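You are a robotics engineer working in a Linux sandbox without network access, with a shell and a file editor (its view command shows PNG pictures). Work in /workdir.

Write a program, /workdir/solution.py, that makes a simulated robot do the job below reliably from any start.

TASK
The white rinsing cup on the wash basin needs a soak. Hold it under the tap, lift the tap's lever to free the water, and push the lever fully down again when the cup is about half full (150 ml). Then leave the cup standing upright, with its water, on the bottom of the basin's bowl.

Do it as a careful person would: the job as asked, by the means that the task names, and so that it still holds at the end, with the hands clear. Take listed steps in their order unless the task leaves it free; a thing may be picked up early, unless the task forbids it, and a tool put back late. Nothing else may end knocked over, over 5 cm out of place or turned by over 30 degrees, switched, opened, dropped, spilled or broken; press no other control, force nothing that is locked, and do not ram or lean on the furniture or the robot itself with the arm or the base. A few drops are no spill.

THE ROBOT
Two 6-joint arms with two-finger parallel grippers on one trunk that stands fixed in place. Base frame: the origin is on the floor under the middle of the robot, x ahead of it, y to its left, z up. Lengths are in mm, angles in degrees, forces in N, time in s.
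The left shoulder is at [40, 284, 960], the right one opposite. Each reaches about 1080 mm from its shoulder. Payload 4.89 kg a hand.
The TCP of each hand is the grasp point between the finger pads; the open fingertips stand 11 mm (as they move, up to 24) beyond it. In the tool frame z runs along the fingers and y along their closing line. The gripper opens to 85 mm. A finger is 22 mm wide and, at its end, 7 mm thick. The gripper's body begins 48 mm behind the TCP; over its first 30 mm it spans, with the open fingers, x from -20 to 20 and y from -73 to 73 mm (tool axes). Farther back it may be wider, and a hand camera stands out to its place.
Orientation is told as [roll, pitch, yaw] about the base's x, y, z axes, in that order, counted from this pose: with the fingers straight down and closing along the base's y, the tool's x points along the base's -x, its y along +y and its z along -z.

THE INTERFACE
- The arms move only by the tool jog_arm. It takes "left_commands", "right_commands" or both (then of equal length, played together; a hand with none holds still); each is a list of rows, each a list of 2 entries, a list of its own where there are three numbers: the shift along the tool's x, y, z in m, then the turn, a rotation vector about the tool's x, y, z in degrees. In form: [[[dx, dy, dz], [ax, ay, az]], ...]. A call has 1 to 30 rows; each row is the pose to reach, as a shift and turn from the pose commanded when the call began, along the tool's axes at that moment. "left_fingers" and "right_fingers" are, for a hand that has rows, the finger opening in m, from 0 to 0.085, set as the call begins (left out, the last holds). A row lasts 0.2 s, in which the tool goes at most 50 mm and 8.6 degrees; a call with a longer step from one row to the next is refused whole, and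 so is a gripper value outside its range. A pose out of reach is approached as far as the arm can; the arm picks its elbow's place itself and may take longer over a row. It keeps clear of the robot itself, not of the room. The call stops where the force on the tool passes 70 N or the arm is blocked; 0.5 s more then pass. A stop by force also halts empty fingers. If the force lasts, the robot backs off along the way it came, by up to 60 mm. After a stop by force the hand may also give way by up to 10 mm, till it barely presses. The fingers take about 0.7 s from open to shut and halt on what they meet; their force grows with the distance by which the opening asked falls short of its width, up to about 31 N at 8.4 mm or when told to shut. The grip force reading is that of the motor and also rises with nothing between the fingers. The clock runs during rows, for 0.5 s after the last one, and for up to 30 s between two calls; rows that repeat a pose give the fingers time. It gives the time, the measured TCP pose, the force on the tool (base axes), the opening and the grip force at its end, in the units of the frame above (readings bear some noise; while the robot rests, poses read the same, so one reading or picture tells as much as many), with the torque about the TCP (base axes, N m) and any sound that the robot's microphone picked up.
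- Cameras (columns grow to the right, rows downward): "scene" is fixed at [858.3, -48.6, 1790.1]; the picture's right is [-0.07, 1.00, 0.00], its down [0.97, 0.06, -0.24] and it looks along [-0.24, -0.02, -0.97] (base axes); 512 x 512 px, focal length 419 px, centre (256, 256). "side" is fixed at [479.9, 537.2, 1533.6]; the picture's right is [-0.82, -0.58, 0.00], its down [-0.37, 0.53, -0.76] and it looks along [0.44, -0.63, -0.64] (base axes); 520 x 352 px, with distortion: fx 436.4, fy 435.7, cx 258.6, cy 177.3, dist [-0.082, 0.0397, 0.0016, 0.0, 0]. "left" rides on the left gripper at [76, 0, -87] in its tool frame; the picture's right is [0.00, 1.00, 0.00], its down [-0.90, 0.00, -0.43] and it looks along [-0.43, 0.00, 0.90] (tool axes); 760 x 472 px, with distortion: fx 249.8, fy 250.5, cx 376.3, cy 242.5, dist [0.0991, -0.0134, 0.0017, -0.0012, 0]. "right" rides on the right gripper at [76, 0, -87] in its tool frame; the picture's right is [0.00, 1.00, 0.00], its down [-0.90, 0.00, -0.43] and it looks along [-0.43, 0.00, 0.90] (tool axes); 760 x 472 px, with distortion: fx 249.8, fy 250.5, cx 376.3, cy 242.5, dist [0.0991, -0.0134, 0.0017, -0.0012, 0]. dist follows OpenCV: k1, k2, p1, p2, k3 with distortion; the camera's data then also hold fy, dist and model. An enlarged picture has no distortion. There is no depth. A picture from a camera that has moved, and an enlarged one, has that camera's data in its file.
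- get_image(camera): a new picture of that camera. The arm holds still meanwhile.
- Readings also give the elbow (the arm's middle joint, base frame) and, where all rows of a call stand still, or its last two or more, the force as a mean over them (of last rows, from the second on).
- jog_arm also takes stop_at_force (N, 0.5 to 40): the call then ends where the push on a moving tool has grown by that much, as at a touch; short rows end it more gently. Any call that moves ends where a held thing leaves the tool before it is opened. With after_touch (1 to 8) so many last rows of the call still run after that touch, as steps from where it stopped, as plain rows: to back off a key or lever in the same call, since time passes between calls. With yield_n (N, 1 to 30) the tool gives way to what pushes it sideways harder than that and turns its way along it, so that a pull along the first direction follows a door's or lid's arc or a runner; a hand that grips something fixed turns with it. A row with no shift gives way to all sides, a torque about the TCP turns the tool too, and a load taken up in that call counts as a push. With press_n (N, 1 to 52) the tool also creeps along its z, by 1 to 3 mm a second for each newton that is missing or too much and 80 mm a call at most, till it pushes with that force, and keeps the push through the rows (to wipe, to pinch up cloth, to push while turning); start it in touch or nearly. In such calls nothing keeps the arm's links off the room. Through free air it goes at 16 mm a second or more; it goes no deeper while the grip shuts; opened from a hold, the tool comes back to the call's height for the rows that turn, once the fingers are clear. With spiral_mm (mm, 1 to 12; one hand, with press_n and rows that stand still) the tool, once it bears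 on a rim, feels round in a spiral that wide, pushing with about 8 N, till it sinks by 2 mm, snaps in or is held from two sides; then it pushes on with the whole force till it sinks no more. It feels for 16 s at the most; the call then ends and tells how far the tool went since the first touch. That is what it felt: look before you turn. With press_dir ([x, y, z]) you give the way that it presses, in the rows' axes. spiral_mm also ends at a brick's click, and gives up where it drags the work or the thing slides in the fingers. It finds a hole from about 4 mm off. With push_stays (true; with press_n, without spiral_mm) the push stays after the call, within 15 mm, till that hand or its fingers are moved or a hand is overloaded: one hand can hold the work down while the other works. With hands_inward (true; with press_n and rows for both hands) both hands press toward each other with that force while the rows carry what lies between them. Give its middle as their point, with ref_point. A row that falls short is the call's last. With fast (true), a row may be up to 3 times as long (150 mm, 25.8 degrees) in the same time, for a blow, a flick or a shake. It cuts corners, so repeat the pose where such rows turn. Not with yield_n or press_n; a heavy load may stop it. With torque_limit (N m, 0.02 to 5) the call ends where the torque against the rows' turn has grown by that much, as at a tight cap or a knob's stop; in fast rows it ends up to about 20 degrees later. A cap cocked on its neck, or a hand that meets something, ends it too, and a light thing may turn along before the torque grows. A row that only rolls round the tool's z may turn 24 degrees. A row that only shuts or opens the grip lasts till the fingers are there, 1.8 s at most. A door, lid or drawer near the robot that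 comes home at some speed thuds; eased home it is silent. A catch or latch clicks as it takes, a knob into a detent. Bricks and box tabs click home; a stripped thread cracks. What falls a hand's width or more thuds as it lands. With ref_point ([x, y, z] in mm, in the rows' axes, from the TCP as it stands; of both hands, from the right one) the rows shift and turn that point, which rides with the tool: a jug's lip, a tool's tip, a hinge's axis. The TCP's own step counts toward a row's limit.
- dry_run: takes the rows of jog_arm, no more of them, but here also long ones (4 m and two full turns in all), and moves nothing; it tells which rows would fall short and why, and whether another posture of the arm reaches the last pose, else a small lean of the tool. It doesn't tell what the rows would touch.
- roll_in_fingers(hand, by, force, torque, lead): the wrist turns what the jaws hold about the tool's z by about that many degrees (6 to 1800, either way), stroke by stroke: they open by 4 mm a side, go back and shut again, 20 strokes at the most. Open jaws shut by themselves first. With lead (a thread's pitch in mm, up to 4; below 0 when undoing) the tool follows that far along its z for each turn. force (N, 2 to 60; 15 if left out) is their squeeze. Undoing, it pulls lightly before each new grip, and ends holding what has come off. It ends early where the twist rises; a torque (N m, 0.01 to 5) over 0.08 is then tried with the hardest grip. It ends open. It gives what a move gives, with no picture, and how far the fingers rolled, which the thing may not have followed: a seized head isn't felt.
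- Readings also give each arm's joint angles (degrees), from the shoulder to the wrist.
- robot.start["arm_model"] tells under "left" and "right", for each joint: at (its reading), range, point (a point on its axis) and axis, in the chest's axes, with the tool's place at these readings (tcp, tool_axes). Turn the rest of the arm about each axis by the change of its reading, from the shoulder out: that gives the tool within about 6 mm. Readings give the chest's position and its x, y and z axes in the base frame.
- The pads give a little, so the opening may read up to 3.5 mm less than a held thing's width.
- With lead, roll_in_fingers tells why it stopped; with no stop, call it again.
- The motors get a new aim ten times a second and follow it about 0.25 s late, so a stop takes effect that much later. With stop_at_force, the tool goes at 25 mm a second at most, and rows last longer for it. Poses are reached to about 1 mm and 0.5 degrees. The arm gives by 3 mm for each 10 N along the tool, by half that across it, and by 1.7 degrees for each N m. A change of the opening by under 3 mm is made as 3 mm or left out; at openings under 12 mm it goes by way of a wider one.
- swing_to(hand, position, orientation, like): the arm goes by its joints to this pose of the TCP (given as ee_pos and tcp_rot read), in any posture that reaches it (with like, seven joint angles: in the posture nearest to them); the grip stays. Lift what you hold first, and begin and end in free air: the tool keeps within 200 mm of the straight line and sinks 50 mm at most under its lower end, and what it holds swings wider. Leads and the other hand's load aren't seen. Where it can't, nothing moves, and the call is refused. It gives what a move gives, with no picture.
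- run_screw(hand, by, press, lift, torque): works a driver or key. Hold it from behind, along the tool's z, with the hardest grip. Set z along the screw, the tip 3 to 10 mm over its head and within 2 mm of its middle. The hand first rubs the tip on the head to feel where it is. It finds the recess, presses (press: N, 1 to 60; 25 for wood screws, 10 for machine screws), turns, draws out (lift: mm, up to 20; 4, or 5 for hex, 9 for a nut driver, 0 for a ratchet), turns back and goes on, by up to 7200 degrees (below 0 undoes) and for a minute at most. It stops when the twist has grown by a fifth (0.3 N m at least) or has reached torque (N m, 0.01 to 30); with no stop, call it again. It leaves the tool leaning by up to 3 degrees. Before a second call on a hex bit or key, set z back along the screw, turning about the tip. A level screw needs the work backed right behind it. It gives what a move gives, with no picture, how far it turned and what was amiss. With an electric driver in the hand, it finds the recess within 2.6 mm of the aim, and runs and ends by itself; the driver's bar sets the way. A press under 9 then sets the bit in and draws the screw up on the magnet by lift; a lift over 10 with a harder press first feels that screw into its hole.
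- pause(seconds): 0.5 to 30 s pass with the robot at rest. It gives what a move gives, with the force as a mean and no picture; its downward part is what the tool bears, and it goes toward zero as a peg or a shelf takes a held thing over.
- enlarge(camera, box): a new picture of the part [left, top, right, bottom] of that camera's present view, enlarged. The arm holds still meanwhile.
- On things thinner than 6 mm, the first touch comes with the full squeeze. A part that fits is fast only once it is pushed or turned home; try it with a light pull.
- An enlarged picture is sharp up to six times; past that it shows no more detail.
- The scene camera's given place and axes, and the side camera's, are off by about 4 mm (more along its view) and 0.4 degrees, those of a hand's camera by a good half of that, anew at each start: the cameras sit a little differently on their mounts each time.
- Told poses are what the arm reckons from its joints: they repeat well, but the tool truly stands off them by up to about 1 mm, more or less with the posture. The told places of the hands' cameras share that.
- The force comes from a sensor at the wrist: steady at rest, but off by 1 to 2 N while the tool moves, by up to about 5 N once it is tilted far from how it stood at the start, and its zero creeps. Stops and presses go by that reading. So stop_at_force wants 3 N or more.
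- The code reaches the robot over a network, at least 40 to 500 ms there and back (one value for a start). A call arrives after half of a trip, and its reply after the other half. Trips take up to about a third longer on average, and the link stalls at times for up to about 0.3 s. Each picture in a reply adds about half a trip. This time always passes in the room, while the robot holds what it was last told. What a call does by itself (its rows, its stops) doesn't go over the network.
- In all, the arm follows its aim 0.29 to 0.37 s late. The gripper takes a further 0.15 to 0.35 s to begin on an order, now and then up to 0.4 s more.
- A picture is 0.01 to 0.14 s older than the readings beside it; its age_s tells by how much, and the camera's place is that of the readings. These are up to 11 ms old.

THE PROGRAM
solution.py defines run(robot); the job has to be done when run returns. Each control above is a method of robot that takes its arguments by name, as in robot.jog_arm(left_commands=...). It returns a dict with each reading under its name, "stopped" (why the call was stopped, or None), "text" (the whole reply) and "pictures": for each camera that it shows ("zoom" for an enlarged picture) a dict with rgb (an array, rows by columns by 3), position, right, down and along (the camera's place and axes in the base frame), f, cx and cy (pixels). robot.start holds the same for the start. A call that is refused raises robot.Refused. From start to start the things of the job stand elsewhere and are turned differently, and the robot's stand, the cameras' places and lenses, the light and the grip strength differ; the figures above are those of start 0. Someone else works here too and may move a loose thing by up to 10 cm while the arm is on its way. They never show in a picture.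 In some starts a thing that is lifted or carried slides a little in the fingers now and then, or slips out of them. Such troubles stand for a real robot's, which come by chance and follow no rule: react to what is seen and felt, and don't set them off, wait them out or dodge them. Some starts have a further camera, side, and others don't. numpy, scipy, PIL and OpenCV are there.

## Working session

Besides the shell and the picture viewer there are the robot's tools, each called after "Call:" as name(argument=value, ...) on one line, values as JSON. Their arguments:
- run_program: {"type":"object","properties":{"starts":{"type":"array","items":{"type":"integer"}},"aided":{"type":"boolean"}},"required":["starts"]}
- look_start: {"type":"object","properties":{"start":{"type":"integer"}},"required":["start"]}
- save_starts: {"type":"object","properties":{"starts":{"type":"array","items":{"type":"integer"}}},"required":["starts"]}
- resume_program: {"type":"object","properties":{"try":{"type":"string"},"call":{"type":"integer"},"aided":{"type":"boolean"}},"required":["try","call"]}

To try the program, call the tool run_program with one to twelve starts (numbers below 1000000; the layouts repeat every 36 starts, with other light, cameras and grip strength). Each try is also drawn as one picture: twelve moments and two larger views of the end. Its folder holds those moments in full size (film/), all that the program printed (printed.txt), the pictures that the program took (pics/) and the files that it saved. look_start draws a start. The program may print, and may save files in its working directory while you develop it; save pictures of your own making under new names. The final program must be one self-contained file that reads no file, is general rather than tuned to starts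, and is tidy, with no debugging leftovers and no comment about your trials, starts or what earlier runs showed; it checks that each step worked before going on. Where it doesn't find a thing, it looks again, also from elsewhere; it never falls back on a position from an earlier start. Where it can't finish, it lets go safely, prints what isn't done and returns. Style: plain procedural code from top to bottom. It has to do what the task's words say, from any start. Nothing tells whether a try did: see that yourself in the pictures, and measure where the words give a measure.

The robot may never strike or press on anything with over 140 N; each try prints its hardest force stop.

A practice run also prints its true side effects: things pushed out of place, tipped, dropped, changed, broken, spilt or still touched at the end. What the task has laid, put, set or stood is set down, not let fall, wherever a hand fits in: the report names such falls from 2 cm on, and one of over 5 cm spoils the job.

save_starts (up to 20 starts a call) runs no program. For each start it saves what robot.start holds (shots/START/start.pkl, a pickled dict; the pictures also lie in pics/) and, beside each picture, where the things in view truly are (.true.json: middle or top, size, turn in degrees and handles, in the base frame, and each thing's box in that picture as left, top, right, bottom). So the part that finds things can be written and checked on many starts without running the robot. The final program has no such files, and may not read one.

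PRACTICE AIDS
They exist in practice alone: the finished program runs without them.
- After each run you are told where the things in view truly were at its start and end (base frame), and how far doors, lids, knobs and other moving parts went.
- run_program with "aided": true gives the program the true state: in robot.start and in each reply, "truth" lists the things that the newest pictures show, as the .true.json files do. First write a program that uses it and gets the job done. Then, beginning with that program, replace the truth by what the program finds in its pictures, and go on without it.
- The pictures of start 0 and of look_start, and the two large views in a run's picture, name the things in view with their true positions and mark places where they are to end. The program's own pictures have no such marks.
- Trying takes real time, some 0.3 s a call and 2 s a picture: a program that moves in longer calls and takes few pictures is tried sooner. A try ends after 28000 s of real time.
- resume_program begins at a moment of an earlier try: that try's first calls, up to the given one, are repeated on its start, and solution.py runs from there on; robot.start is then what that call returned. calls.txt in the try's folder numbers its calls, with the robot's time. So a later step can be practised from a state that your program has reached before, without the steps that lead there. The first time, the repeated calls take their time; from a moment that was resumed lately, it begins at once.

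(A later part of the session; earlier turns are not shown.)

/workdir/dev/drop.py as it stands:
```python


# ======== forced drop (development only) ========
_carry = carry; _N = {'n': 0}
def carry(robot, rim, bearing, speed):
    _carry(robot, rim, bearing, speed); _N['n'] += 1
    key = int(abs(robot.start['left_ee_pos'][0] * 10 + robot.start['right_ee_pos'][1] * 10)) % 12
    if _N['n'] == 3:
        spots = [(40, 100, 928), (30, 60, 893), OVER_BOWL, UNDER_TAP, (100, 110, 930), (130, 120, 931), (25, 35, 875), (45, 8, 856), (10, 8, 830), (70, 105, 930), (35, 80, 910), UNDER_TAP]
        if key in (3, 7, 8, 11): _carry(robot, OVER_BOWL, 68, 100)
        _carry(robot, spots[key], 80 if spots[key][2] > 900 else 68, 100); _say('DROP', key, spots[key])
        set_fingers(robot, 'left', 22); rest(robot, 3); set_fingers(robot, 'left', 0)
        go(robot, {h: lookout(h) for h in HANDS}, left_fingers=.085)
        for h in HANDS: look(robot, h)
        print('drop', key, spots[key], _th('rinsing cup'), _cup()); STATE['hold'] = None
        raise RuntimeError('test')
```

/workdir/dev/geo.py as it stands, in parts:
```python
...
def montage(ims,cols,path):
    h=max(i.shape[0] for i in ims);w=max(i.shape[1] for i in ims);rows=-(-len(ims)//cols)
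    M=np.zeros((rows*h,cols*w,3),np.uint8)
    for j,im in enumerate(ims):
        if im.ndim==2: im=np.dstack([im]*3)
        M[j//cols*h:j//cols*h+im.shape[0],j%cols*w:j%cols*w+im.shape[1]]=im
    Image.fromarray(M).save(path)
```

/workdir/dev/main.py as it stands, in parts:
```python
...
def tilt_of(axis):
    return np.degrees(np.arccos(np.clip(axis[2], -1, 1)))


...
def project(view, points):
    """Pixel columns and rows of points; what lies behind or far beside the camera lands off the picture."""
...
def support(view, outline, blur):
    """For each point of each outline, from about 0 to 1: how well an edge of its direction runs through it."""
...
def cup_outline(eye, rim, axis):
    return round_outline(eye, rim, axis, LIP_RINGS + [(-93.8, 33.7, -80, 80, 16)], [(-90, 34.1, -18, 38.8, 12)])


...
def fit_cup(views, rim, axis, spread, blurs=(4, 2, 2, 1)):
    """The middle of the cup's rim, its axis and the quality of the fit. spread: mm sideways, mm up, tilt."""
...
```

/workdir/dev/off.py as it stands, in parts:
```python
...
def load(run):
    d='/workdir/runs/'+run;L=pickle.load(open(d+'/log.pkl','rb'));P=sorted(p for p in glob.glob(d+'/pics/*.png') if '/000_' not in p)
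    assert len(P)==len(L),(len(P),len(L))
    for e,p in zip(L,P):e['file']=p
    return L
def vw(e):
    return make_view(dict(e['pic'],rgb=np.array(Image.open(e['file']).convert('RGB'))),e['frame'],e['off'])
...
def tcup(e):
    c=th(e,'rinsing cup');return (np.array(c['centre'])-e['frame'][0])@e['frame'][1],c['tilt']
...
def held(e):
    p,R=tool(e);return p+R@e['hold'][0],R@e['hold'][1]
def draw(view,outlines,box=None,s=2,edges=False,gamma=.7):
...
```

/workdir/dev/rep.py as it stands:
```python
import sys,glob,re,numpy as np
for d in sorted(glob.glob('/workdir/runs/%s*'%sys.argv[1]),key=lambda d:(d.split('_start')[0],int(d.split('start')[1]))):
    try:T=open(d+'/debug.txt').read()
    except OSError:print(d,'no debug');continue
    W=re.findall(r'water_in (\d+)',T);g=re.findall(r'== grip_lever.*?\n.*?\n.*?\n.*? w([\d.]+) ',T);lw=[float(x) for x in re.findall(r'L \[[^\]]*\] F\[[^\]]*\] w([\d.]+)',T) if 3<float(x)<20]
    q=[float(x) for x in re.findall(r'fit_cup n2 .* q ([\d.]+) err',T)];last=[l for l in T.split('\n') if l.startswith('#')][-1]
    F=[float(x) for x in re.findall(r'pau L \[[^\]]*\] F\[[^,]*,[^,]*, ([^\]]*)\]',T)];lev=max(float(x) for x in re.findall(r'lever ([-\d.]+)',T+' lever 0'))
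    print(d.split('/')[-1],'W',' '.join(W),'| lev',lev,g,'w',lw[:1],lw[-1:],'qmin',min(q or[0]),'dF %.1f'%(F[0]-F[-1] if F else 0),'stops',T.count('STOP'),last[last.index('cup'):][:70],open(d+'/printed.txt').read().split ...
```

```bash
cd /workdir
cd dev && cat > c28.py <<'EOF'
from off import *
import os
runs=[os.path.basename(d) for d in sorted(glob.glob('/workdir/runs/016_*'))]
def search(views):
    x,y,az,tilt=[a.ravel() for a in np.meshgrid(np.arange(-48,49,8),np.arange(-56,57,8),np.radians(np.arange(0,360,12)),np.radians([8,20,73,94]))]
    axes=np.c_[np.sin(tilt)*np.cos(az),np.sin(tilt)*np.sin(az),np.cos(tilt)];rims=np.c_[x,y,np.where(tilt<1,726,718)]+48*axes
    sc=np.concatenate([sum(support(v,cup_outline(v['eye'],r,a),4).mean(1) for v in views) for r,a in zip(np.array_split(rims,10),np.array_split(axes,10))])
    fits=[]
    for _ in range(4):
        k=sc.argmax();fits.append(fit_cup(views,rims[k],axes[k],(4,4,.08)));sc[(np.linalg.norm(rims-rims[k],axis=1)<20)&(axes@axes[k]>.9)]=-9
    return sorted(fits,key=lambda f:-f[2])
if __name__=='__main__':
  ims=[];P={}
  for run in runs:
    L=load(run)[-2:];vs=[vw(e) for e in L];t=time.time();f=search(vs);rim,ax,q=f[0];c,tt=tcup(L[1]);P[run]=(rim,ax)
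    print(run,'c',c.round(),tt,'err',rim-48*ax-c,'tilt %.0f az %.0f'%(tilt_of(ax),np.degrees(np.arctan2(ax[1],ax[0]))),[round(float(x[2]),2) for x in f],'%.1fs'%(time.time()-t))
    for v in vs:
        u,w=project(v,c[None,None]);ims.append(draw(v,[cup_outline(v['eye'],rim,ax)],(u[0,0]-80,max(w[0,0]-75,0),u[0,0]+80,max(w[0,0]-75,0)+150),1.4))
  montage(ims,8,'../v/a.png');pickle.dump(P,open('../v/P16.pkl','wb'))
EOF
python c28.py
```

```text
016_start0 c [ -1. -31. 721.] 74 err [-0.52 -2.73 -0.68] tilt 73 az -98 [0.55, 0.43, 0.35, 0.33] 1.8s
016_start1 c [ 18.  21. 720.] 94 err [-1.28 -1.3   1.52] tilt 94 az -161 [0.48, 0.29, 0.22, 0.2] 1.4s
016_start11 c [-13.  20. 727.] 14 err [-1.3   0.52 -0.86] tilt 15 az -35 [0.63, 0.57, 0.49, 0.34] 1.3s
016_start17 c [  2.  29. 729.] 13 err [-0.28 -0.   -5.32] tilt 14 az -96 [0.56, 0.47, 0.46, 0.27] 1.4s
016_start2 c [-10. -45. 719.] 71 err [ 0.59  1.2  -4.65] tilt 73 az -120 [0.45, 0.29, 0.26, 0.2] 1.6s
016_start3 c [ 27.   1. 729.] 21 err [ 1.24  0.24 -1.63] tilt 21 az 175 [0.55, 0.47, 0.39, 0.29] 1.4s
016_start4 c [  7. -32. 718.] 73 err [ 0.8  -2.11  1.39] tilt 73 az -89 [0.55, 0.31, 0.31, 0.2] 1.4s
016_start5 c [ 20.  17. 730.] 23 err [ 1.76  0.08 -3.99] tilt 23 az -153 [0.53, 0.41, 0.33, 0.24] 1.4s
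016_start6 c [-13. -28. 718.] 73 err [-3.62 -2.04  1.54] tilt 70 az -140 [0.38, 0.22, 0.21, 0.19] 1.5s
016_start7 c [-15. -14. 719.] 71 err [-1.27 -1.49  0.58] tilt 71 az -169 [0.69, 0.24, 0.24, 0.18] 1.3s
016_start8 c [ -4. -11. 715.] 77 err [-0.95 -2.75  2.54] tilt 76 az -95 [0.49, 0.33, 0.31, 0.25] 1.5s
016_start9 c [ 14. -12. 717.] 77 err [ 0.32 -0.31  1.34] tilt 76 az -72 [0.53, 0.3, 0.3, 0.29] 1.4s
```

View /workdir/v/a.png

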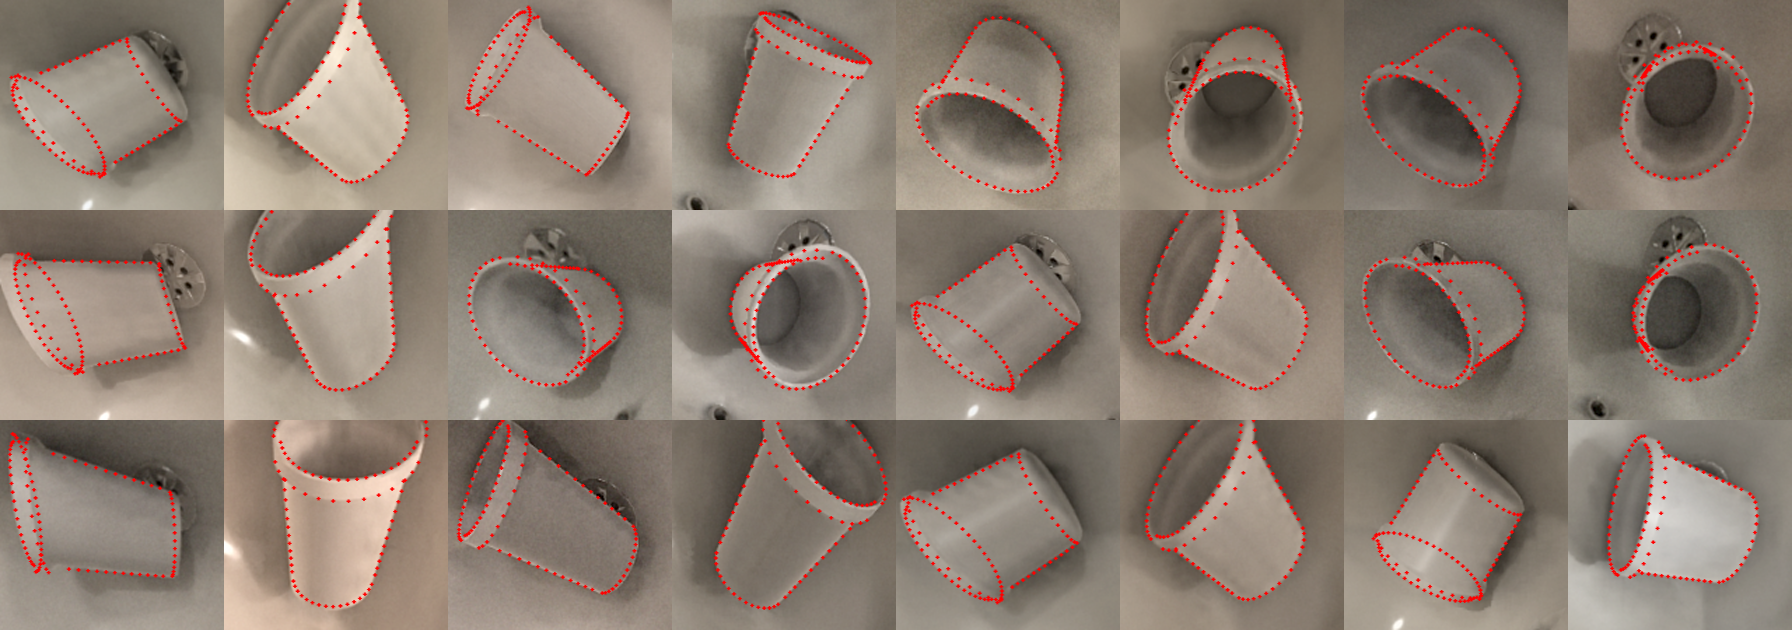

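```bash
cd /workdir; cat dev/main.py
```

```text
"""Half fill the rinsing cup at the tap and stand it on the bottom of the basin's bowl.

The left hand holds the cup by its rim; the right hand works the lever and watches the water rise.
Things are found by fitting their outlines to the edges in the pictures.
Lengths are in mm, angles in degrees, water in ml. Places are given in the basin's frame:
origin on the floor under the drain, x toward the wall, y to the left, z up.
"""
import cv2
import numpy as np
from scipy.spatial.transform import Rotation

HANDS = ("left", "right")
UP = np.array([0.0, 0.0, 1.0])
RNG = np.random.default_rng(0)

# A hand camera's place and its axes (right, down, along) in the tool frame, and edges of the open gripper.
LENS = np.array([75.8, 0.0, -86.6])
LENS_AXES = np.array([[0.0, -0.9026, -0.4305], [1.0, 0.0, 0.0], [0.0, -0.4305, 0.9026]])
GRIPPER_LINES = [[(8, 42.6, 11.6), (-8.5, 42.6, 11.4)], [(-10.6, 42.6, 8), (-10.7, 42.6, -25)],
                 [(11.2, 49.2, 6), (11.2, 49.2, 0)], [(12, 14, -48.9), (12, 7.7, -48.9), (11.8, 0, -50.8)]]

# The basin's left half: outer rim, edge of the bowl, joint with the wall.
BASIN_LINES = [
    [(x, y, 789) for x, y in [(200, 253), (50, 253), (-30, 248), (-91, 236), (-140, 206), (-173, 164), (-195, 109),
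                              (-206, 45), (-206, 0)]],
    [(x, y, 803) for x, y in [(50, 204), (0, 207), (-51, 203), (-101, 179), (-132, 141), (-152, 81), (-156, 30), (-156, 0)]],
    [(230, 200, 826), (230, 0, 826)]]
DRAIN = np.array([0.2, -0.5, 672.3])
NOZZLE = np.array([91.0, 3.7, 870.0])
LEVER_TIP = np.array([163.3, 61.8, 935.7])
LEVER_KNEE = np.array([172.6, 33.0, 927.6])
LEVER_PIVOT = np.array([183.0, 4.0, 905.0])
LEVER_HINGE = np.array([0.9435, 0.3312, 0.0])

# The edges of the cup's lip (see round_outline), and places of the middle of its rim.
LIP_RINGS = [(-1.5, 39.7, -80, 80, 22), (-1.2, 43.7, 80, 280, 26), (-9.5, 43.7, -80, 80, 14)]
RIM_ON_LEDGE = 916
RIM_ON_DRAIN = 772
OVER_BOWL = np.array([20.0, 15.0, 858.0])
UNDER_TAP = np.array([67.0, 3.0, 855.0])

WANTED_WATER = 150
SHUTTING_TIME = 1.2  # seconds from the order to the last drop
STATE = {}


class CupLost(Exception):
    """The cup is no longer in the fingers."""


# ---------------------------------------------------------------- geometry

def unit(v):
    v = np.asarray(v, float)
    return v / np.linalg.norm(v, axis=-1, keepdims=True)


def turn_about(axis, degrees):
    return Rotation.from_rotvec(axis * degrees, degrees=True).as_matrix()


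def turn_onto(a, b):
    """The shortest turn that brings direction a onto direction b."""
    return Rotation.from_quat([*np.cross(a, b), 1 + a @ b]).as_matrix()


def tilt_of(axis):
    return np.degrees(np.arccos(np.clip(axis[2], -1, 1)))


def to_basin(place, axes):
    return (place - STATE["origin"]) @ STATE["turn"], STATE["turn"].T @ axes


def to_base(place, axes):
    return STATE["origin"] + STATE["turn"] @ place, STATE["turn"] @ axes


def shift_basin(stand):
    """Move the basin's frame by x, y, z and yaw, given in that frame."""
    STATE["origin"], STATE["turn"] = to_base(stand[:3], turn_about(UP, stand[3]))


def camera_pose(eye, target):
    """The tool pose that puts a hand's camera at eye and points it at target."""
    along = unit(np.subtract(target, eye))
    right = unit(np.cross(UP, along))
    axes = np.c_[right, np.cross(along, right), along] @ LENS_AXES.T
    return eye - axes @ LENS, axes


def pinch_pose(rim, axis, bearing, radius=39.5):
    """The tool pose that pinches the cup's wall on the side given by bearing, leaning outward and back."""
    axes = turn_about(np.array([0, 1, 0]), 180) @ turn_about(np.array([1, 0, 0]), 17) @ turn_about(np.array([0, 1, 0]), -30)
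    turn = turn_onto(UP, axis) @ turn_about(UP, bearing - 90)
    return rim + turn @ (-6, radius + 3, -5), turn @ axes


def lever_pose(lift=0.0, back=0.0):
    """The tool pose that holds the lever lifted by that angle, or stands back from it."""
    rod = unit(LEVER_TIP - LEVER_KNEE)
    along = turn_about(rod, 57) @ unit(LEVER_HINGE - (LEVER_HINGE @ rod) * rod)
    closing = np.cross(rod, along)
    along = unit(along + 0.035 * rod)
    turn = turn_about(LEVER_HINGE, lift)
    place = LEVER_TIP - 9.5 * rod - (13 + back) * along
    return LEVER_PIVOT + turn @ (place - LEVER_PIVOT), turn @ np.c_[np.cross(closing, along), closing, along]


# ---------------------------------------------------------------- fitting outlines to pictures

def make_view(picture, frame, offset=(0, 0, 0)):
    """A picture with its camera's data in the given frame; offset corrects the camera's place along its own axes."""
    origin, turn = frame
    axes = turn.T @ np.array([picture["right"], picture["down"], picture["along"]], float).T
    view = {key: float(picture[key]) for key in ("f", "cx", "cy")}
    view.update(fy=float(picture.get("fy", picture["f"])), dist=[float(k) for k in picture.get("dist", [0] * 5)],
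                eye=(picture["position"] - origin) @ turn + axes @ offset, axes=axes, rgb=picture["rgb"], fields={})
    return view


def edge_field(rgb):
    """Thin edges as doubled-angle normals whose length saturates with the contrast."""
    smooth = cv2.GaussianBlur(rgb.astype(np.float32), (0, 0), 1.1)
    layers = np.dstack([smooth.mean(2), (smooth[..., 0] - smooth[..., 2]) / 2])
    dx, dy = cv2.Sobel(layers, -1, 1, 0), cv2.Sobel(layers, -1, 0, 1)
    cos2, sin2 = (dx * dx - dy * dy).sum(2), (2 * dx * dy).sum(2)
    power, angle = np.hypot(cos2, sin2), np.arctan2(sin2, cos2) / 2
    rows, cols = np.indices(power.shape, np.float32)
    ridge = np.ones(power.shape, bool)
    for side in (-1, 1):
        ridge &= power >= cv2.remap(power, cols + side * np.cos(angle), rows + side * np.sin(angle), cv2.INTER_LINEAR)
    gain = ridge / (power + 10 * np.median(power) + 1e-6)
    return np.dstack([cos2 * gain, sin2 * gain]).astype(np.float32)


def project(view, points):
    """Pixel columns and rows of points; what lies behind or far beside the camera lands off the picture."""
    x, y, z = np.moveaxis(((points - view["eye"]) @ view["axes"]).astype(np.float32), -1, 0)
    z = np.maximum(z, 1)
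    x, y = x / z, y / z
    k1, k2, p1, p2, _ = view["dist"]
    r = np.minimum(x * x + y * y, 3)
    swell = 1 + r * (k1 + r * k2)
    x, y = x * swell + 2 * p1 * x * y + p2 * (r + 2 * x * x), y * swell + p1 * (r + 2 * y * y) + 2 * p2 * x * y
    return np.where(r < 3, view["cx"] + view["f"] * x, -99), view["cy"] + view["fy"] * y


def support(view, outline, blur):
    """For each point of each outline, from about 0 to 1: how well an edge of its direction runs through it."""
    fields = view["fields"]
    if not fields:
        fields[0] = edge_field(view["rgb"])
    if blur not in fields:
        fields[blur] = cv2.GaussianBlur(fields[0], (0, 0), blur) * (2.5 * blur)
    points, tangents = outline
    u, v = project(view, points)
    u2, v2 = project(view, points + tangents)
    du, dv = u2 - u, v2 - v
    field = cv2.remap(fields[blur], u, v, cv2.INTER_LINEAR)
    return (field[..., 0] * (dv * dv - du * du) - field[..., 1] * 2 * du * dv) / (du * du + dv * dv + 1e-9)


def climb(score, guess, spread, blurs, count=160):
    """Cross-entropy search for the parameters that score best, on ever sharper edges."""
    mean, root = np.array(guess, float), np.diag(np.array(spread, float))
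    for blur in blurs:
        for _ in range(4):
            tries = mean + RNG.normal(size=(count, len(mean))) @ root.T
            best = tries[np.argsort(score(tries, blur))[-count // 8:]]
            steps = best - mean
            root = np.linalg.cholesky(0.75 * steps.T @ steps / len(best) + 0.25 * root @ root.T)
            mean = best.mean(0)
    return mean, score(mean[None], blurs[-1])[0]


def mirrored_outline(lines, spacing):
    """Points and tangents along polylines and along their mirror images in y."""
    points, tangents = [], []
    for line in [np.array(line) * (1, side, 1) for line in lines for side in (-1, 1)]:
        for a, b in zip(line, line[1:]):
            count = max(1, round(np.linalg.norm(b - a) / spacing))
            points += [a + (b - a) * (i + 0.5) / count for i in range(count)]
            tangents += [unit(b - a)] * count
    return np.array(points), np.array(tangents)


def round_outline(eye, foot, axis, rings=(), walls=()):
    """Outline of a round thing seen from eye, for many poses (rows of foot and axis) at once.

    rings: (height, radius, first and last angle from the side facing the eye, points);
    walls: (lower height, its radius, upper height, its radius, points on each side).
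    """
    foot, axis = (a[:, None] for a in np.broadcast_arrays(np.atleast_2d(foot), unit(np.atleast_2d(axis))))
    rise = ((eye - foot) * axis).sum(-1, keepdims=True)
    out = eye - foot - rise * axis
    reach, front = np.linalg.norm(out, axis=-1, keepdims=True), unit(out)
    side = np.cross(axis, front)
    points, tangents = [], []
    for height, radius, first, last, count in rings:
        angle = np.radians(first + (last - first) * (np.arange(count) + 0.5) / count)[:, None]
        points.append(foot + height * axis + radius * (np.cos(angle) * front + np.sin(angle) * side))
        tangents.append(np.cos(angle) * side - np.sin(angle) * front)
    for low, low_radius, high, high_radius, count in walls:
        flare = (high_radius - low_radius) / (high - low)
        cos = np.clip((low_radius + flare * (rise - low)) / reach, -1, 1)
        along = ((high - low) * (np.arange(count) + 0.5) / count)[:, None]
        for sign in (-1, 1):
            radial = cos * front + sign * np.sqrt(1 - cos * cos) * side
            points.append(foot + (low + along) * axis + (low_radius + flare * along) * radial)
            tangents.append(np.broadcast_to(axis + flare * radial, points[-1].shape))
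    return np.concatenate(points, 1), np.concatenate(tangents, 1)


def joined(outlines):
    return tuple(np.vstack([outline[i].reshape(-1, 3) for outline in outlines]) for i in (0, 1))


def placed(outline, stands):
    """An outline moved to many stands (rows of x, y, z and yaw)."""
    turns = turn_about(UP, stands[:, 3:]).transpose(0, 2, 1)
    return outline[0] @ turns + stands[:, None, :3], outline[1] @ turns


def cup_outline(eye, rim, axis):
    return round_outline(eye, rim, axis, LIP_RINGS + [(-93.8, 33.7, -80, 80, 16)], [(-90, 34.1, -18, 38.8, 12)])


def drain_outline(eye):
    around = np.radians(np.arange(30, 360, 60))
    holes = DRAIN + 12 * np.c_[np.cos(around), np.sin(around), np.zeros(6)]
    return joined([round_outline(eye, DRAIN, UP, [(0, 25.9, -180, 180, 30)]),
                   round_outline(eye, holes, UP, [(0, 2.9, -180, 180, 6)])])


def tap_outline(eye):
    """Body, lever, spout and nozzle of the tap, and the overflow ring under it."""
    body = [(822, 26.2, -90, 90, 14), (882.4, 21.8, -80, 80, 12), (896.4, 21.8, -80, 80, 12), (910.3, 21.6, -180, 180, 18)]
    return joined([
        round_outline(eye, (183.7, 3.5, 0), UP, body, [(832, 22.3, 905, 22, 10)]),
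        round_outline(eye, LEVER_KNEE, LEVER_TIP - LEVER_KNEE, [(31.3, 5.5, -180, 180, 8)], [(0, 5.5, 31, 5.5, 10)]),
        round_outline(eye, (155, 5.1, 863.8), (-69.3, -1.4, 27.6), [(74.6, 10.9, -180, 180, 12)], [(0, 12.2, 65, 10.9, 10)]),
        round_outline(eye, NOZZLE, UP, [(0, 8.2, -100, 100, 6)]),
        round_outline(eye, (112.4, -0.4, 772), (-1, 0, 0.4), [(0, 7.5, -180, 180, 12)])])


def whole_basin_outline(eye):
    return joined([tap_outline(eye), drain_outline(eye), mirrored_outline(BASIN_LINES, 30)])


def mount_error(view):
    """How far a hand camera sits off its told place, from where its view (in the tool frame) shows the open gripper."""
    points, tangents = mirrored_outline(GRIPPER_LINES, 0.8)

    def score(tries, blur):
        return support(view, (points - (tries @ view["axes"].T)[:, None], tangents), blur).mean(1)

    error, quality = climb(score, [0, 0, 0], [2, 2, 3.5], (4, 2, 1))
    return error if quality > 0.4 else np.zeros(3)


def search_basin(views):
    """The stand (base frame) of a basin that faces the robot, or None if no stand fits clearly best."""
    outline = mirrored_outline(BASIN_LINES, 30)

    def score(stands, blur):
        outlines = placed(outline, stands)
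        return sum(support(view, outlines, blur).sum(1) for view in views)

    x, y, turn = np.mgrid[-100:1150:25, -1000:1001:25, -48:49:8].reshape(3, -1)
    stands = np.c_[x, y, 0 * x, turn + np.degrees(np.arctan2(y, x))][abs(np.hypot(x, y) - 800) < 300]
    scores = np.concatenate([score(part, 7) for part in np.array_split(stands, 20)])
    fits = []
    for _ in range(8):
        guess = stands[np.argmax(scores)]
        scores[np.linalg.norm((stands - guess) * (1, 1, 1, 4), axis=1) < 70] = -np.inf
        fits.append(climb(score, guess, (15, 15, 3, 4), (5, 3, 2), 80))
    best, agreement = max(fits, key=lambda fit: fit[1])
    rivals = [other for stand, other in fits if np.linalg.norm(stand - best) > 70]
    return best if agreement > max([40] + rivals) * 1.3 else None


def fit_fixture(views, outline_from, spread, blurs=(3, 2, 1)):
    """How a fixed part stands off its expected place (x, y, z and yaw), and the quality of the fit."""
    outlines = [outline_from(view["eye"]) for view in views]

    def score(tries, blur):
        fit = np.mean([support(view, placed(outline, tries), blur).mean(1) for view, outline in zip(views, outlines)], 0)
        return fit - 0.002 * ((tries / spread) ** 2).sum(1)

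    return climb(score, np.zeros(4), spread, blurs)


def fit_cup(views, rim, axis, spread, blurs=(4, 2, 2, 1)):
    """The middle of the cup's rim, its axis and the quality of the fit. spread: mm sideways, mm up, tilt."""
    across = np.linalg.svd([axis])[2][1:]
    spread = np.array(spread)[[0, 0, 1, 2, 2]]

    def score(tries, blur):
        rims, axes = rim + tries[:, :3], axis + tries[:, 3:] @ across
        fit = np.mean([support(view, cup_outline(view["eye"], rims, axes), blur).mean(1) for view in views], 0)
        return fit - 0.004 * ((tries / spread) ** 2).sum(1)

    best, quality = climb(score, np.zeros(5), spread, blurs)
    return rim + best[:3], unit(axis + best[3:] @ across), quality


def align_rim(view, rim, axis):
    """The rim moved sideways to where this one view shows it, which cancels the camera's own error."""
    def score(tries, blur):
        lips = round_outline(view["eye"], rim + tries @ np.eye(2, 3), axis, LIP_RINGS)
        return support(view, lips, blur).mean(1) - 0.002 * (tries ** 2).sum(1)

    return rim + climb(score, (0, 0), (1.5, 1.5), (4, 2), 80)[0] @ np.eye(2, 3)


def search_cup(views):
    """The rim and axis of the cup where it rests on the ledge or in the bowl, or None."""
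    x, y = np.mgrid[135:200:5, -215:216:5].reshape(2, -1)
    on_ledge = np.c_[x, y, 0 * x + RIM_ON_LEDGE], np.tile(UP, (len(x), 1))
    x, y, lean = np.mgrid[-40:41:5, -40:41:5, 0.1:0.31:0.1].reshape(3, -1)
    axes = unit(UP - lean[:, None] * np.c_[x, y, 0 * x] / np.maximum(np.hypot(x, y), 12)[:, None])
< truncated lines 324-372 >
...True).as_matrix()
    return np.array(reading(hand, "ee_pos"), float), turn * (-1, 1, -1)


def tool_pose(hand):
    return to_basin(*told_pose(hand))


def aimed_pose(hand):
    return to_basin(*STATE["aim"][hand])


def shifted(pose, shift):
    return pose[0] + shift, pose[1]


def move(robot, goals, speed=200, spin=42, wait=0, **options):
    """Ease the hands to their goals, after a number of rows of waiting. Tells whether they arrived."""
    starts = {hand: STATE["aim"][hand] for hand in goals}
    ends = {hand: to_base(*goals[hand]) for hand in goals}
    turns = {hand: Rotation.from_matrix(starts[hand][1].T @ ends[hand][1]).as_rotvec(degrees=True) for hand in goals}
    seconds = max(max(np.linalg.norm(ends[hand][0] - starts[hand][0]) / speed, np.linalg.norm(turns[hand]) / spin)
                  for hand in goals)
    steps = np.linspace(0, 1, max(2, int(np.ceil(1.5 * seconds / 0.2))) + 1)[1:]
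    shares = np.r_[np.zeros(wait), steps * steps * (3 - 2 * steps)]
    done = 0
    for first in range(0, len(shares), 30):
        part, rows = shares[first:first + 30], {}
        for hand in goals:
            way = ends[hand][0] - starts[hand][0]
            along = way @ STATE["aim"][hand][1] / 1000
            rows[hand + "_commands"] = [[(along * share).tolist(), (turns[hand] * share).tolist()] for share in part - done]
            STATE["aim"][hand] = starts[hand][0] + way * part[-1], starts[hand][1] @ turn_about(turns[hand], part[-1])
        STATE["reply"], done = robot.jog_arm(**rows, **options), part[-1]
        if STATE["reply"]["stopped"]:
            break
    arrived = not STATE["reply"]["stopped"] and all(np.linalg.norm(told_pose(hand)[0] - ends[hand][0]) < 12 for hand in goals)
    if not arrived:
        STATE["aim"].update({hand: told_pose(hand) for hand in goals})
    return arrived


def go(robot, goals, **options):
    """A move that has to arrive."""
    if not move(robot, goals, **options):
        raise RuntimeError(f"the {' and '.join(goals)} hand was held up: {STATE['reply']['stopped'] or 'out of reach'}")


def set_fingers(robot, hand, opening):
    """Ask for an opening and give the width that the fingers come to."""
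    STATE["reply"] = robot.jog_arm(**{hand + "_commands": [[[0, 0, 0], [0, 0, 0]]] * 4, hand + "_fingers": opening / 1000})
    return reading(hand, "width")


def rest(robot, seconds):
    STATE["reply"] = robot.pause(seconds=seconds)


def look(robot, hand):
    picture = robot.get_image(camera=hand)["pictures"][hand]
    return make_view(picture, (STATE["origin"], STATE["turn"]), STATE["mount"][hand])


def lookout(hand, change=0):
    """A pose above the front of the bowl from which a hand sees the basin; change varies it."""
    eye, target = ((-50, 190, 1020), (130, 90, 840)) if hand == "left" else ((-50, -110, 1020), (110, 10, 840))
    return camera_pose(eye + change * np.array([-25, 15, 20]), target + change * np.array([-25, -25, 0]))


# ---------------------------------------------------------------- the steps of the job

def locate_basin(robot):
    """Find the basin from afar, then take its exact stand from close by."""
    base = np.zeros(3), np.eye(3)
    pictures = robot.start["pictures"]
    STATE["mount"] = {hand: mount_error(make_view(pictures[hand], told_pose(hand))) for hand in HANDS}
    views = [make_view(picture, base, STATE["mount"].get(name, np.zeros(3))) for name, picture in pictures.items()]
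    stand = search_basin(views)
    homes = dict(STATE["aim"])
    for yaw in (0, -40, 40):
        if stand is not None:
            break
        turn = turn_about(UP, yaw) @ turn_about(np.array([0, 1, 0]), -45)
        move(robot, {hand: (place + 60 * UP, turn @ axes) for hand, (place, axes) in homes.items()})
        views += [look(robot, hand) for hand in HANDS]
        stand = search_basin(views)
    if stand is None:
        raise RuntimeError("the wash basin was not found")
    shift_basin(stand)
    for change in range(3):
        go(robot, {hand: lookout(hand, change) for hand in HANDS}, speed=240)
        stand, quality = fit_fixture([look(robot, hand) for hand in HANDS], whole_basin_outline, (4, 4, 5, 1.5))
        if quality > 0.18:
            return shift_basin(stand)
    raise RuntimeError("the tap was not found")


def find_cup(robot):
    """Look for the cup with both hands, from several places if need be."""
    for change in range(3):
        go(robot, {hand: lookout(hand, change) for hand in HANDS}, left_fingers=0.085, right_fingers=0.085)
        cup = search_cup([look(robot, hand) for hand in HANDS])
        if cup:
            return cup
    raise RuntimeError("the cup was not found")


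def take_cup(robot, cup):
    """Pinch the cup's rim, checking on the way that the cup is still there. Gives the place of its rim."""
    for _ in range(6):
        bearing = 90 if cup[0][2] > 860 else 60
        above = shifted(pinch_pose(*cup, bearing), 42 * cup[1])
        go(robot, {"left": above}, left_fingers=0.036)
        seen = search_cup([look(robot, "left")])
        if seen and np.linalg.norm(seen[0] - cup[0]) < 5:
            cup = seen
            astride = move(robot, {"left": pinch_pose(*cup, bearing)}, speed=100, stop_at_force=4)
            seen = search_cup([look(robot, "left")])
            if astride and seen and np.linalg.norm(seen[0] - cup[0]) < 4:
                if 5 < set_fingers(robot, "left", 0) < 16:
                    place, axes = pinch_pose(np.zeros(3), UP, 90, 37)
                    STATE["hold"] = -place @ axes, UP @ axes
                    return cup[0]
                set_fingers(robot, "left", 36)
            go(robot, {"left": above}, speed=80)
        cup = seen or find_cup(robot)
    raise RuntimeError("the cup could not be gripped")


def check_hold():
    if reading("left", "width") < 4:
        STATE["hold"] = None
        raise CupLost


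def see_hold(views):
    """Update how the cup sits in the fingers, and give its rim and axis. A slide counts only if it fits clearly better."""
    place, axes = tool_pose("left")
    expected = place + axes @ STATE["hold"][0], axes @ STATE["hold"][1]
    rim, axis, quality = fit_cup(views, *expected, (0.7, 1, 0.015), (2, 1))
    for spread, good in (((2, 5, 0.1), 1), ((5, 10, 0.2), 0.35)):
        if quality < good:
            slid = fit_cup(views, *expected, spread)
            if slid[2] > max(quality + 0.04, 0.25):
                rim, axis, quality = slid
    STATE["hold"] = (rim - place) @ axes, axis @ axes
    return rim, axis


def holding_pose(rim, bearing):
    """The tool pose that brings the held cup upright with its rim to that place."""
    axes = pinch_pose(rim, UP, bearing)[1]
    axes = turn_onto(axes @ STATE["hold"][1], UP) @ axes
    return rim - axes @ STATE["hold"][0], axes


def carry(robot, rim, bearing, speed):
    arrived = move(robot, {"left": holding_pose(np.array(rim), bearing)}, speed=speed, spin=30)
    if not arrived:
        rest(robot, 1)
    check_hold()
    if not arrived:
        raise RuntimeError("the cup met something on its way")


def lift_cup(robot, rim):
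    """Bring the cup from where it was gripped to the free air over the bowl; on the ledge, clear of the lever first."""
    x, y, z = rim
    if z > 860:
        y = max(y, 118)
        carry(robot, (x - 3, y, z + 1), 90, 50)
        carry(robot, (x - 10, y, z + 16), 90, 50)
        see_hold([look(robot, "left")])
        carry(robot, (40, 100, 928), 80, 100)
    else:
        carry(robot, (x, y, z + 30), 60, 50)
    carry(robot, OVER_BOWL, 68, 100)


def hold_under_tap(robot):
    """Bring the cup's mouth under the nozzle, upright. Tells whether it is there, and still deep in the fingers."""
    for _ in range(5):
        rim, axis = see_hold([look(robot, hand) for hand in HANDS])
        if np.dot(*STATE["hold"]) < -1.5:
            return False
        if np.linalg.norm(rim - UNDER_TAP) < 3.5 and tilt_of(axis) < 2.5:
            return True
        carry(robot, UNDER_TAP, 68, 60)
    return False


def measure_water(robot):
    """Look at the water in the held cup; if the cup has slid, first bring it back under the nozzle."""
    rim, axis = see_hold([look(robot, "left")])
    if np.linalg.norm(rim - UNDER_TAP) > 7 or tilt_of(axis) > 6:
        carry(robot, UNDER_TAP, 68, 60)
        rim, axis = see_hold([look(robot, "left")])
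    return water_in(look(robot, "right"), rim, axis)


def grip_lever(robot):
    """Take the lever between the right fingers."""
    for _ in range(3):
        leave_lever(robot)
        stand, quality = fit_fixture([look(robot, "right")], tap_outline, (1.5, 1.5, 1.5, 0.1), (2, 1))
        STATE["lever shift"] = stand[:3] * (0.5 if quality > 0.25 else 0)
        STATE["at lever"] = True
        if move(robot, {"right": shifted(lever_pose(), STATE["lever shift"])}, speed=80, stop_at_force=10):
            if 10 < set_fingers(robot, "right", 8) < 20:
                return
    raise RuntimeError("the tap's lever could not be gripped")


def leave_lever(robot):
    """Let go of the lever and stand back from it."""
    if STATE["at lever"]:
        set_fingers(robot, "right", 30)
        go(robot, {"right": lever_pose(back=50)}, speed=80)
        STATE["at lever"] = False


def shut_tap(robot, delay=0.0):
    """After the delay, push the held lever down till the hand is held back by its stop, and let go."""
    lifting = unit(np.cross(LEVER_HINGE, lever_pose()[0] - LEVER_PIVOT))
    for lift in (-6, -8, -10):
        goal = shifted(lever_pose(lift), STATE["lever shift"])
        move(robot, {"right": goal}, wait=round(max(delay, 0) / 0.2))
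        delay = 0
        if (tool_pose("right")[0] - goal[0]) @ lifting > 2.5:
            STATE["tap open"] = False
            break
    move(robot, {"right": shifted(lever_pose(-3.5), STATE["lever shift"])})
    leave_lever(robot)


def pour(robot, lift, water, flow):
    """Lift the lever, follow the rising water and shut the tap in time. Gives the seconds that it ran."""
    STATE["tap open"] = True
    go(robot, {"right": shifted(lever_pose(lift), STATE["lever shift"])})
    now = STATE["reply"]["time"]
    opened, flows = now + 0.4, []
    while True:
        before, seen = now, measure_water(robot)
        rest(robot, 0.5)
        check_hold()
        now = STATE["reply"]["time"]
        if seen > water + 20:
            flows.append((seen - water) / max((before + now) / 2 - opened, 1))
            flow = np.median(flows[-3:])
        delay = opened + (WANTED_WATER - water) / flow - now - SHUTTING_TIME
        if delay < now - before:
            shut_tap(robot, delay)
            return now + max(delay, 0) + SHUTTING_TIME - opened


def fill_cup(robot):
    """Run water into the held cup till it is half full, and see that the tap is tight. Gives the amount."""
    go(robot, {"right": lever_pose(back=50)}, right_fingers=0.03)
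    water, lift, flow = measure_water(robot), 5.5, 20
    for _ in range(4):
        if water > WANTED_WATER - 22:
            break
        grip_lever(robot)
        before, force = water, reading("left", "contact_force")[2]
        seconds = pour(robot, lift, water, flow)
        weighed = (force - reading("left", "contact_force")[2]) / 0.00981
        water = measure_water(robot) or before + (weighed if weighed > 60 else 0)
        lift, flow = (lift, (water - before) / seconds) if water > before + 10 else (lift + 1.5, flow)
    for _ in range(3):
        rest(robot, 3)
        check_hold()
        before, water = water, measure_water(robot) or water
        if water < before + 10 and not STATE["tap open"]:
            go(robot, {"right": lookout("right")}, right_fingers=0.085)
            return water
        STATE["tap open"] = True
        grip_lever(robot)
        shut_tap(robot)
        water = measure_water(robot) or water
    raise RuntimeError("the tap does not shut")


def stand_cup(robot):
    """Set the cup on the middle of the drain, the only level spot of the bowl. Gives its pose there, or None."""
    carry(robot, OVER_BOWL, 68, 60)
    views = [look(robot, hand) for hand in HANDS]
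    see_hold(views)
    stand, quality = fit_fixture(views[:1], drain_outline, (2, 2, 0.5, 0.3), (2, 1))
    spot = (DRAIN + (stand[:3] if quality > 0.25 else 0)) * (1, 1, 0) + RIM_ON_DRAIN * UP
    for height in (25, 18):
        carry(robot, spot + height * UP, 60, 60)
        see_hold([look(robot, hand) for hand in HANDS])
    carry(robot, spot + 10 * UP, 60, 60)
    touched = not move(robot, {"left": holding_pose(spot - 12 * UP, 60)}, speed=20, stop_at_force=3)
    check_hold()
    if not touched:
        raise RuntimeError("the bottom of the bowl was not felt")
    move(robot, {"left": shifted(aimed_pose("left"), -1.5 * UP)})
    set_fingers(robot, "left", 36)
    STATE["hold"] = None
    go(robot, {"left": shifted(aimed_pose("left"), 50 * UP)}, speed=80)
    return search_cup([look(robot, "left")])


def stop_water(robot):
    """Shut the tap if it may be open, and take the right hand off it."""
    if STATE["tap open"]:
        if not (STATE["at lever"] and 10 < reading("right", "width") < 20):
            grip_lever(robot)
        shut_tap(robot)
    leave_lever(robot)


def do_job(robot):
    """Fill the cup and stand it in the bowl, taking it anew if it slides, falls or stands askew."""
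    locate_basin(robot)
    cup, water = None, None
    for _ in range(6):
        try:
            lift_cup(robot, take_cup(robot, cup or find_cup(robot)))
            if water is None and hold_under_tap(robot):
                water = fill_cup(robot)
            cup = stand_cup(robot) or find_cup(robot)
        except CupLost:
            stop_water(robot)
            cup, water = None, None
        if water is not None and tilt_of(cup[1]) < 6:
            go(robot, {"left": lookout("left")})
            return water
    raise RuntimeError("the cup does not stand filled and upright in the bowl")


def let_go(robot):
    """Leave things safe as far as that can be done: the tap shut, the cup set down, the hands clear."""
    try:
        stop_water(robot)
    except (RuntimeError, robot.Refused) as trouble:
        print(f"Not done: the tap may still be open; {trouble}.")
    try:
        if STATE["hold"]:
            go(robot, {"right": lookout("right")})
            stand_cup(robot)
    except (RuntimeError, CupLost, robot.Refused) as trouble:
        print(f"Not done: the cup was not set down; {trouble}.")


def run(robot):
    STATE.update({"reply": robot.start, "origin": np.zeros(3), "turn": np.eye(3),
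                  "hold": None, "at lever": False, "tap open": False})
    STATE["aim"] = {hand: told_pose(hand) for hand in HANDS}
    try:
        water = do_job(robot)
    except (RuntimeError, robot.Refused) as trouble:
        print(f"Not done: {trouble}.")
        let_go(robot)
        return
    verdict = "Done" if abs(water - WANTED_WATER) < 35 else "Not done as asked"
    print(f"{verdict}: the tap is shut and the cup stands in the bowl with about {water:.0f} ml.")
```

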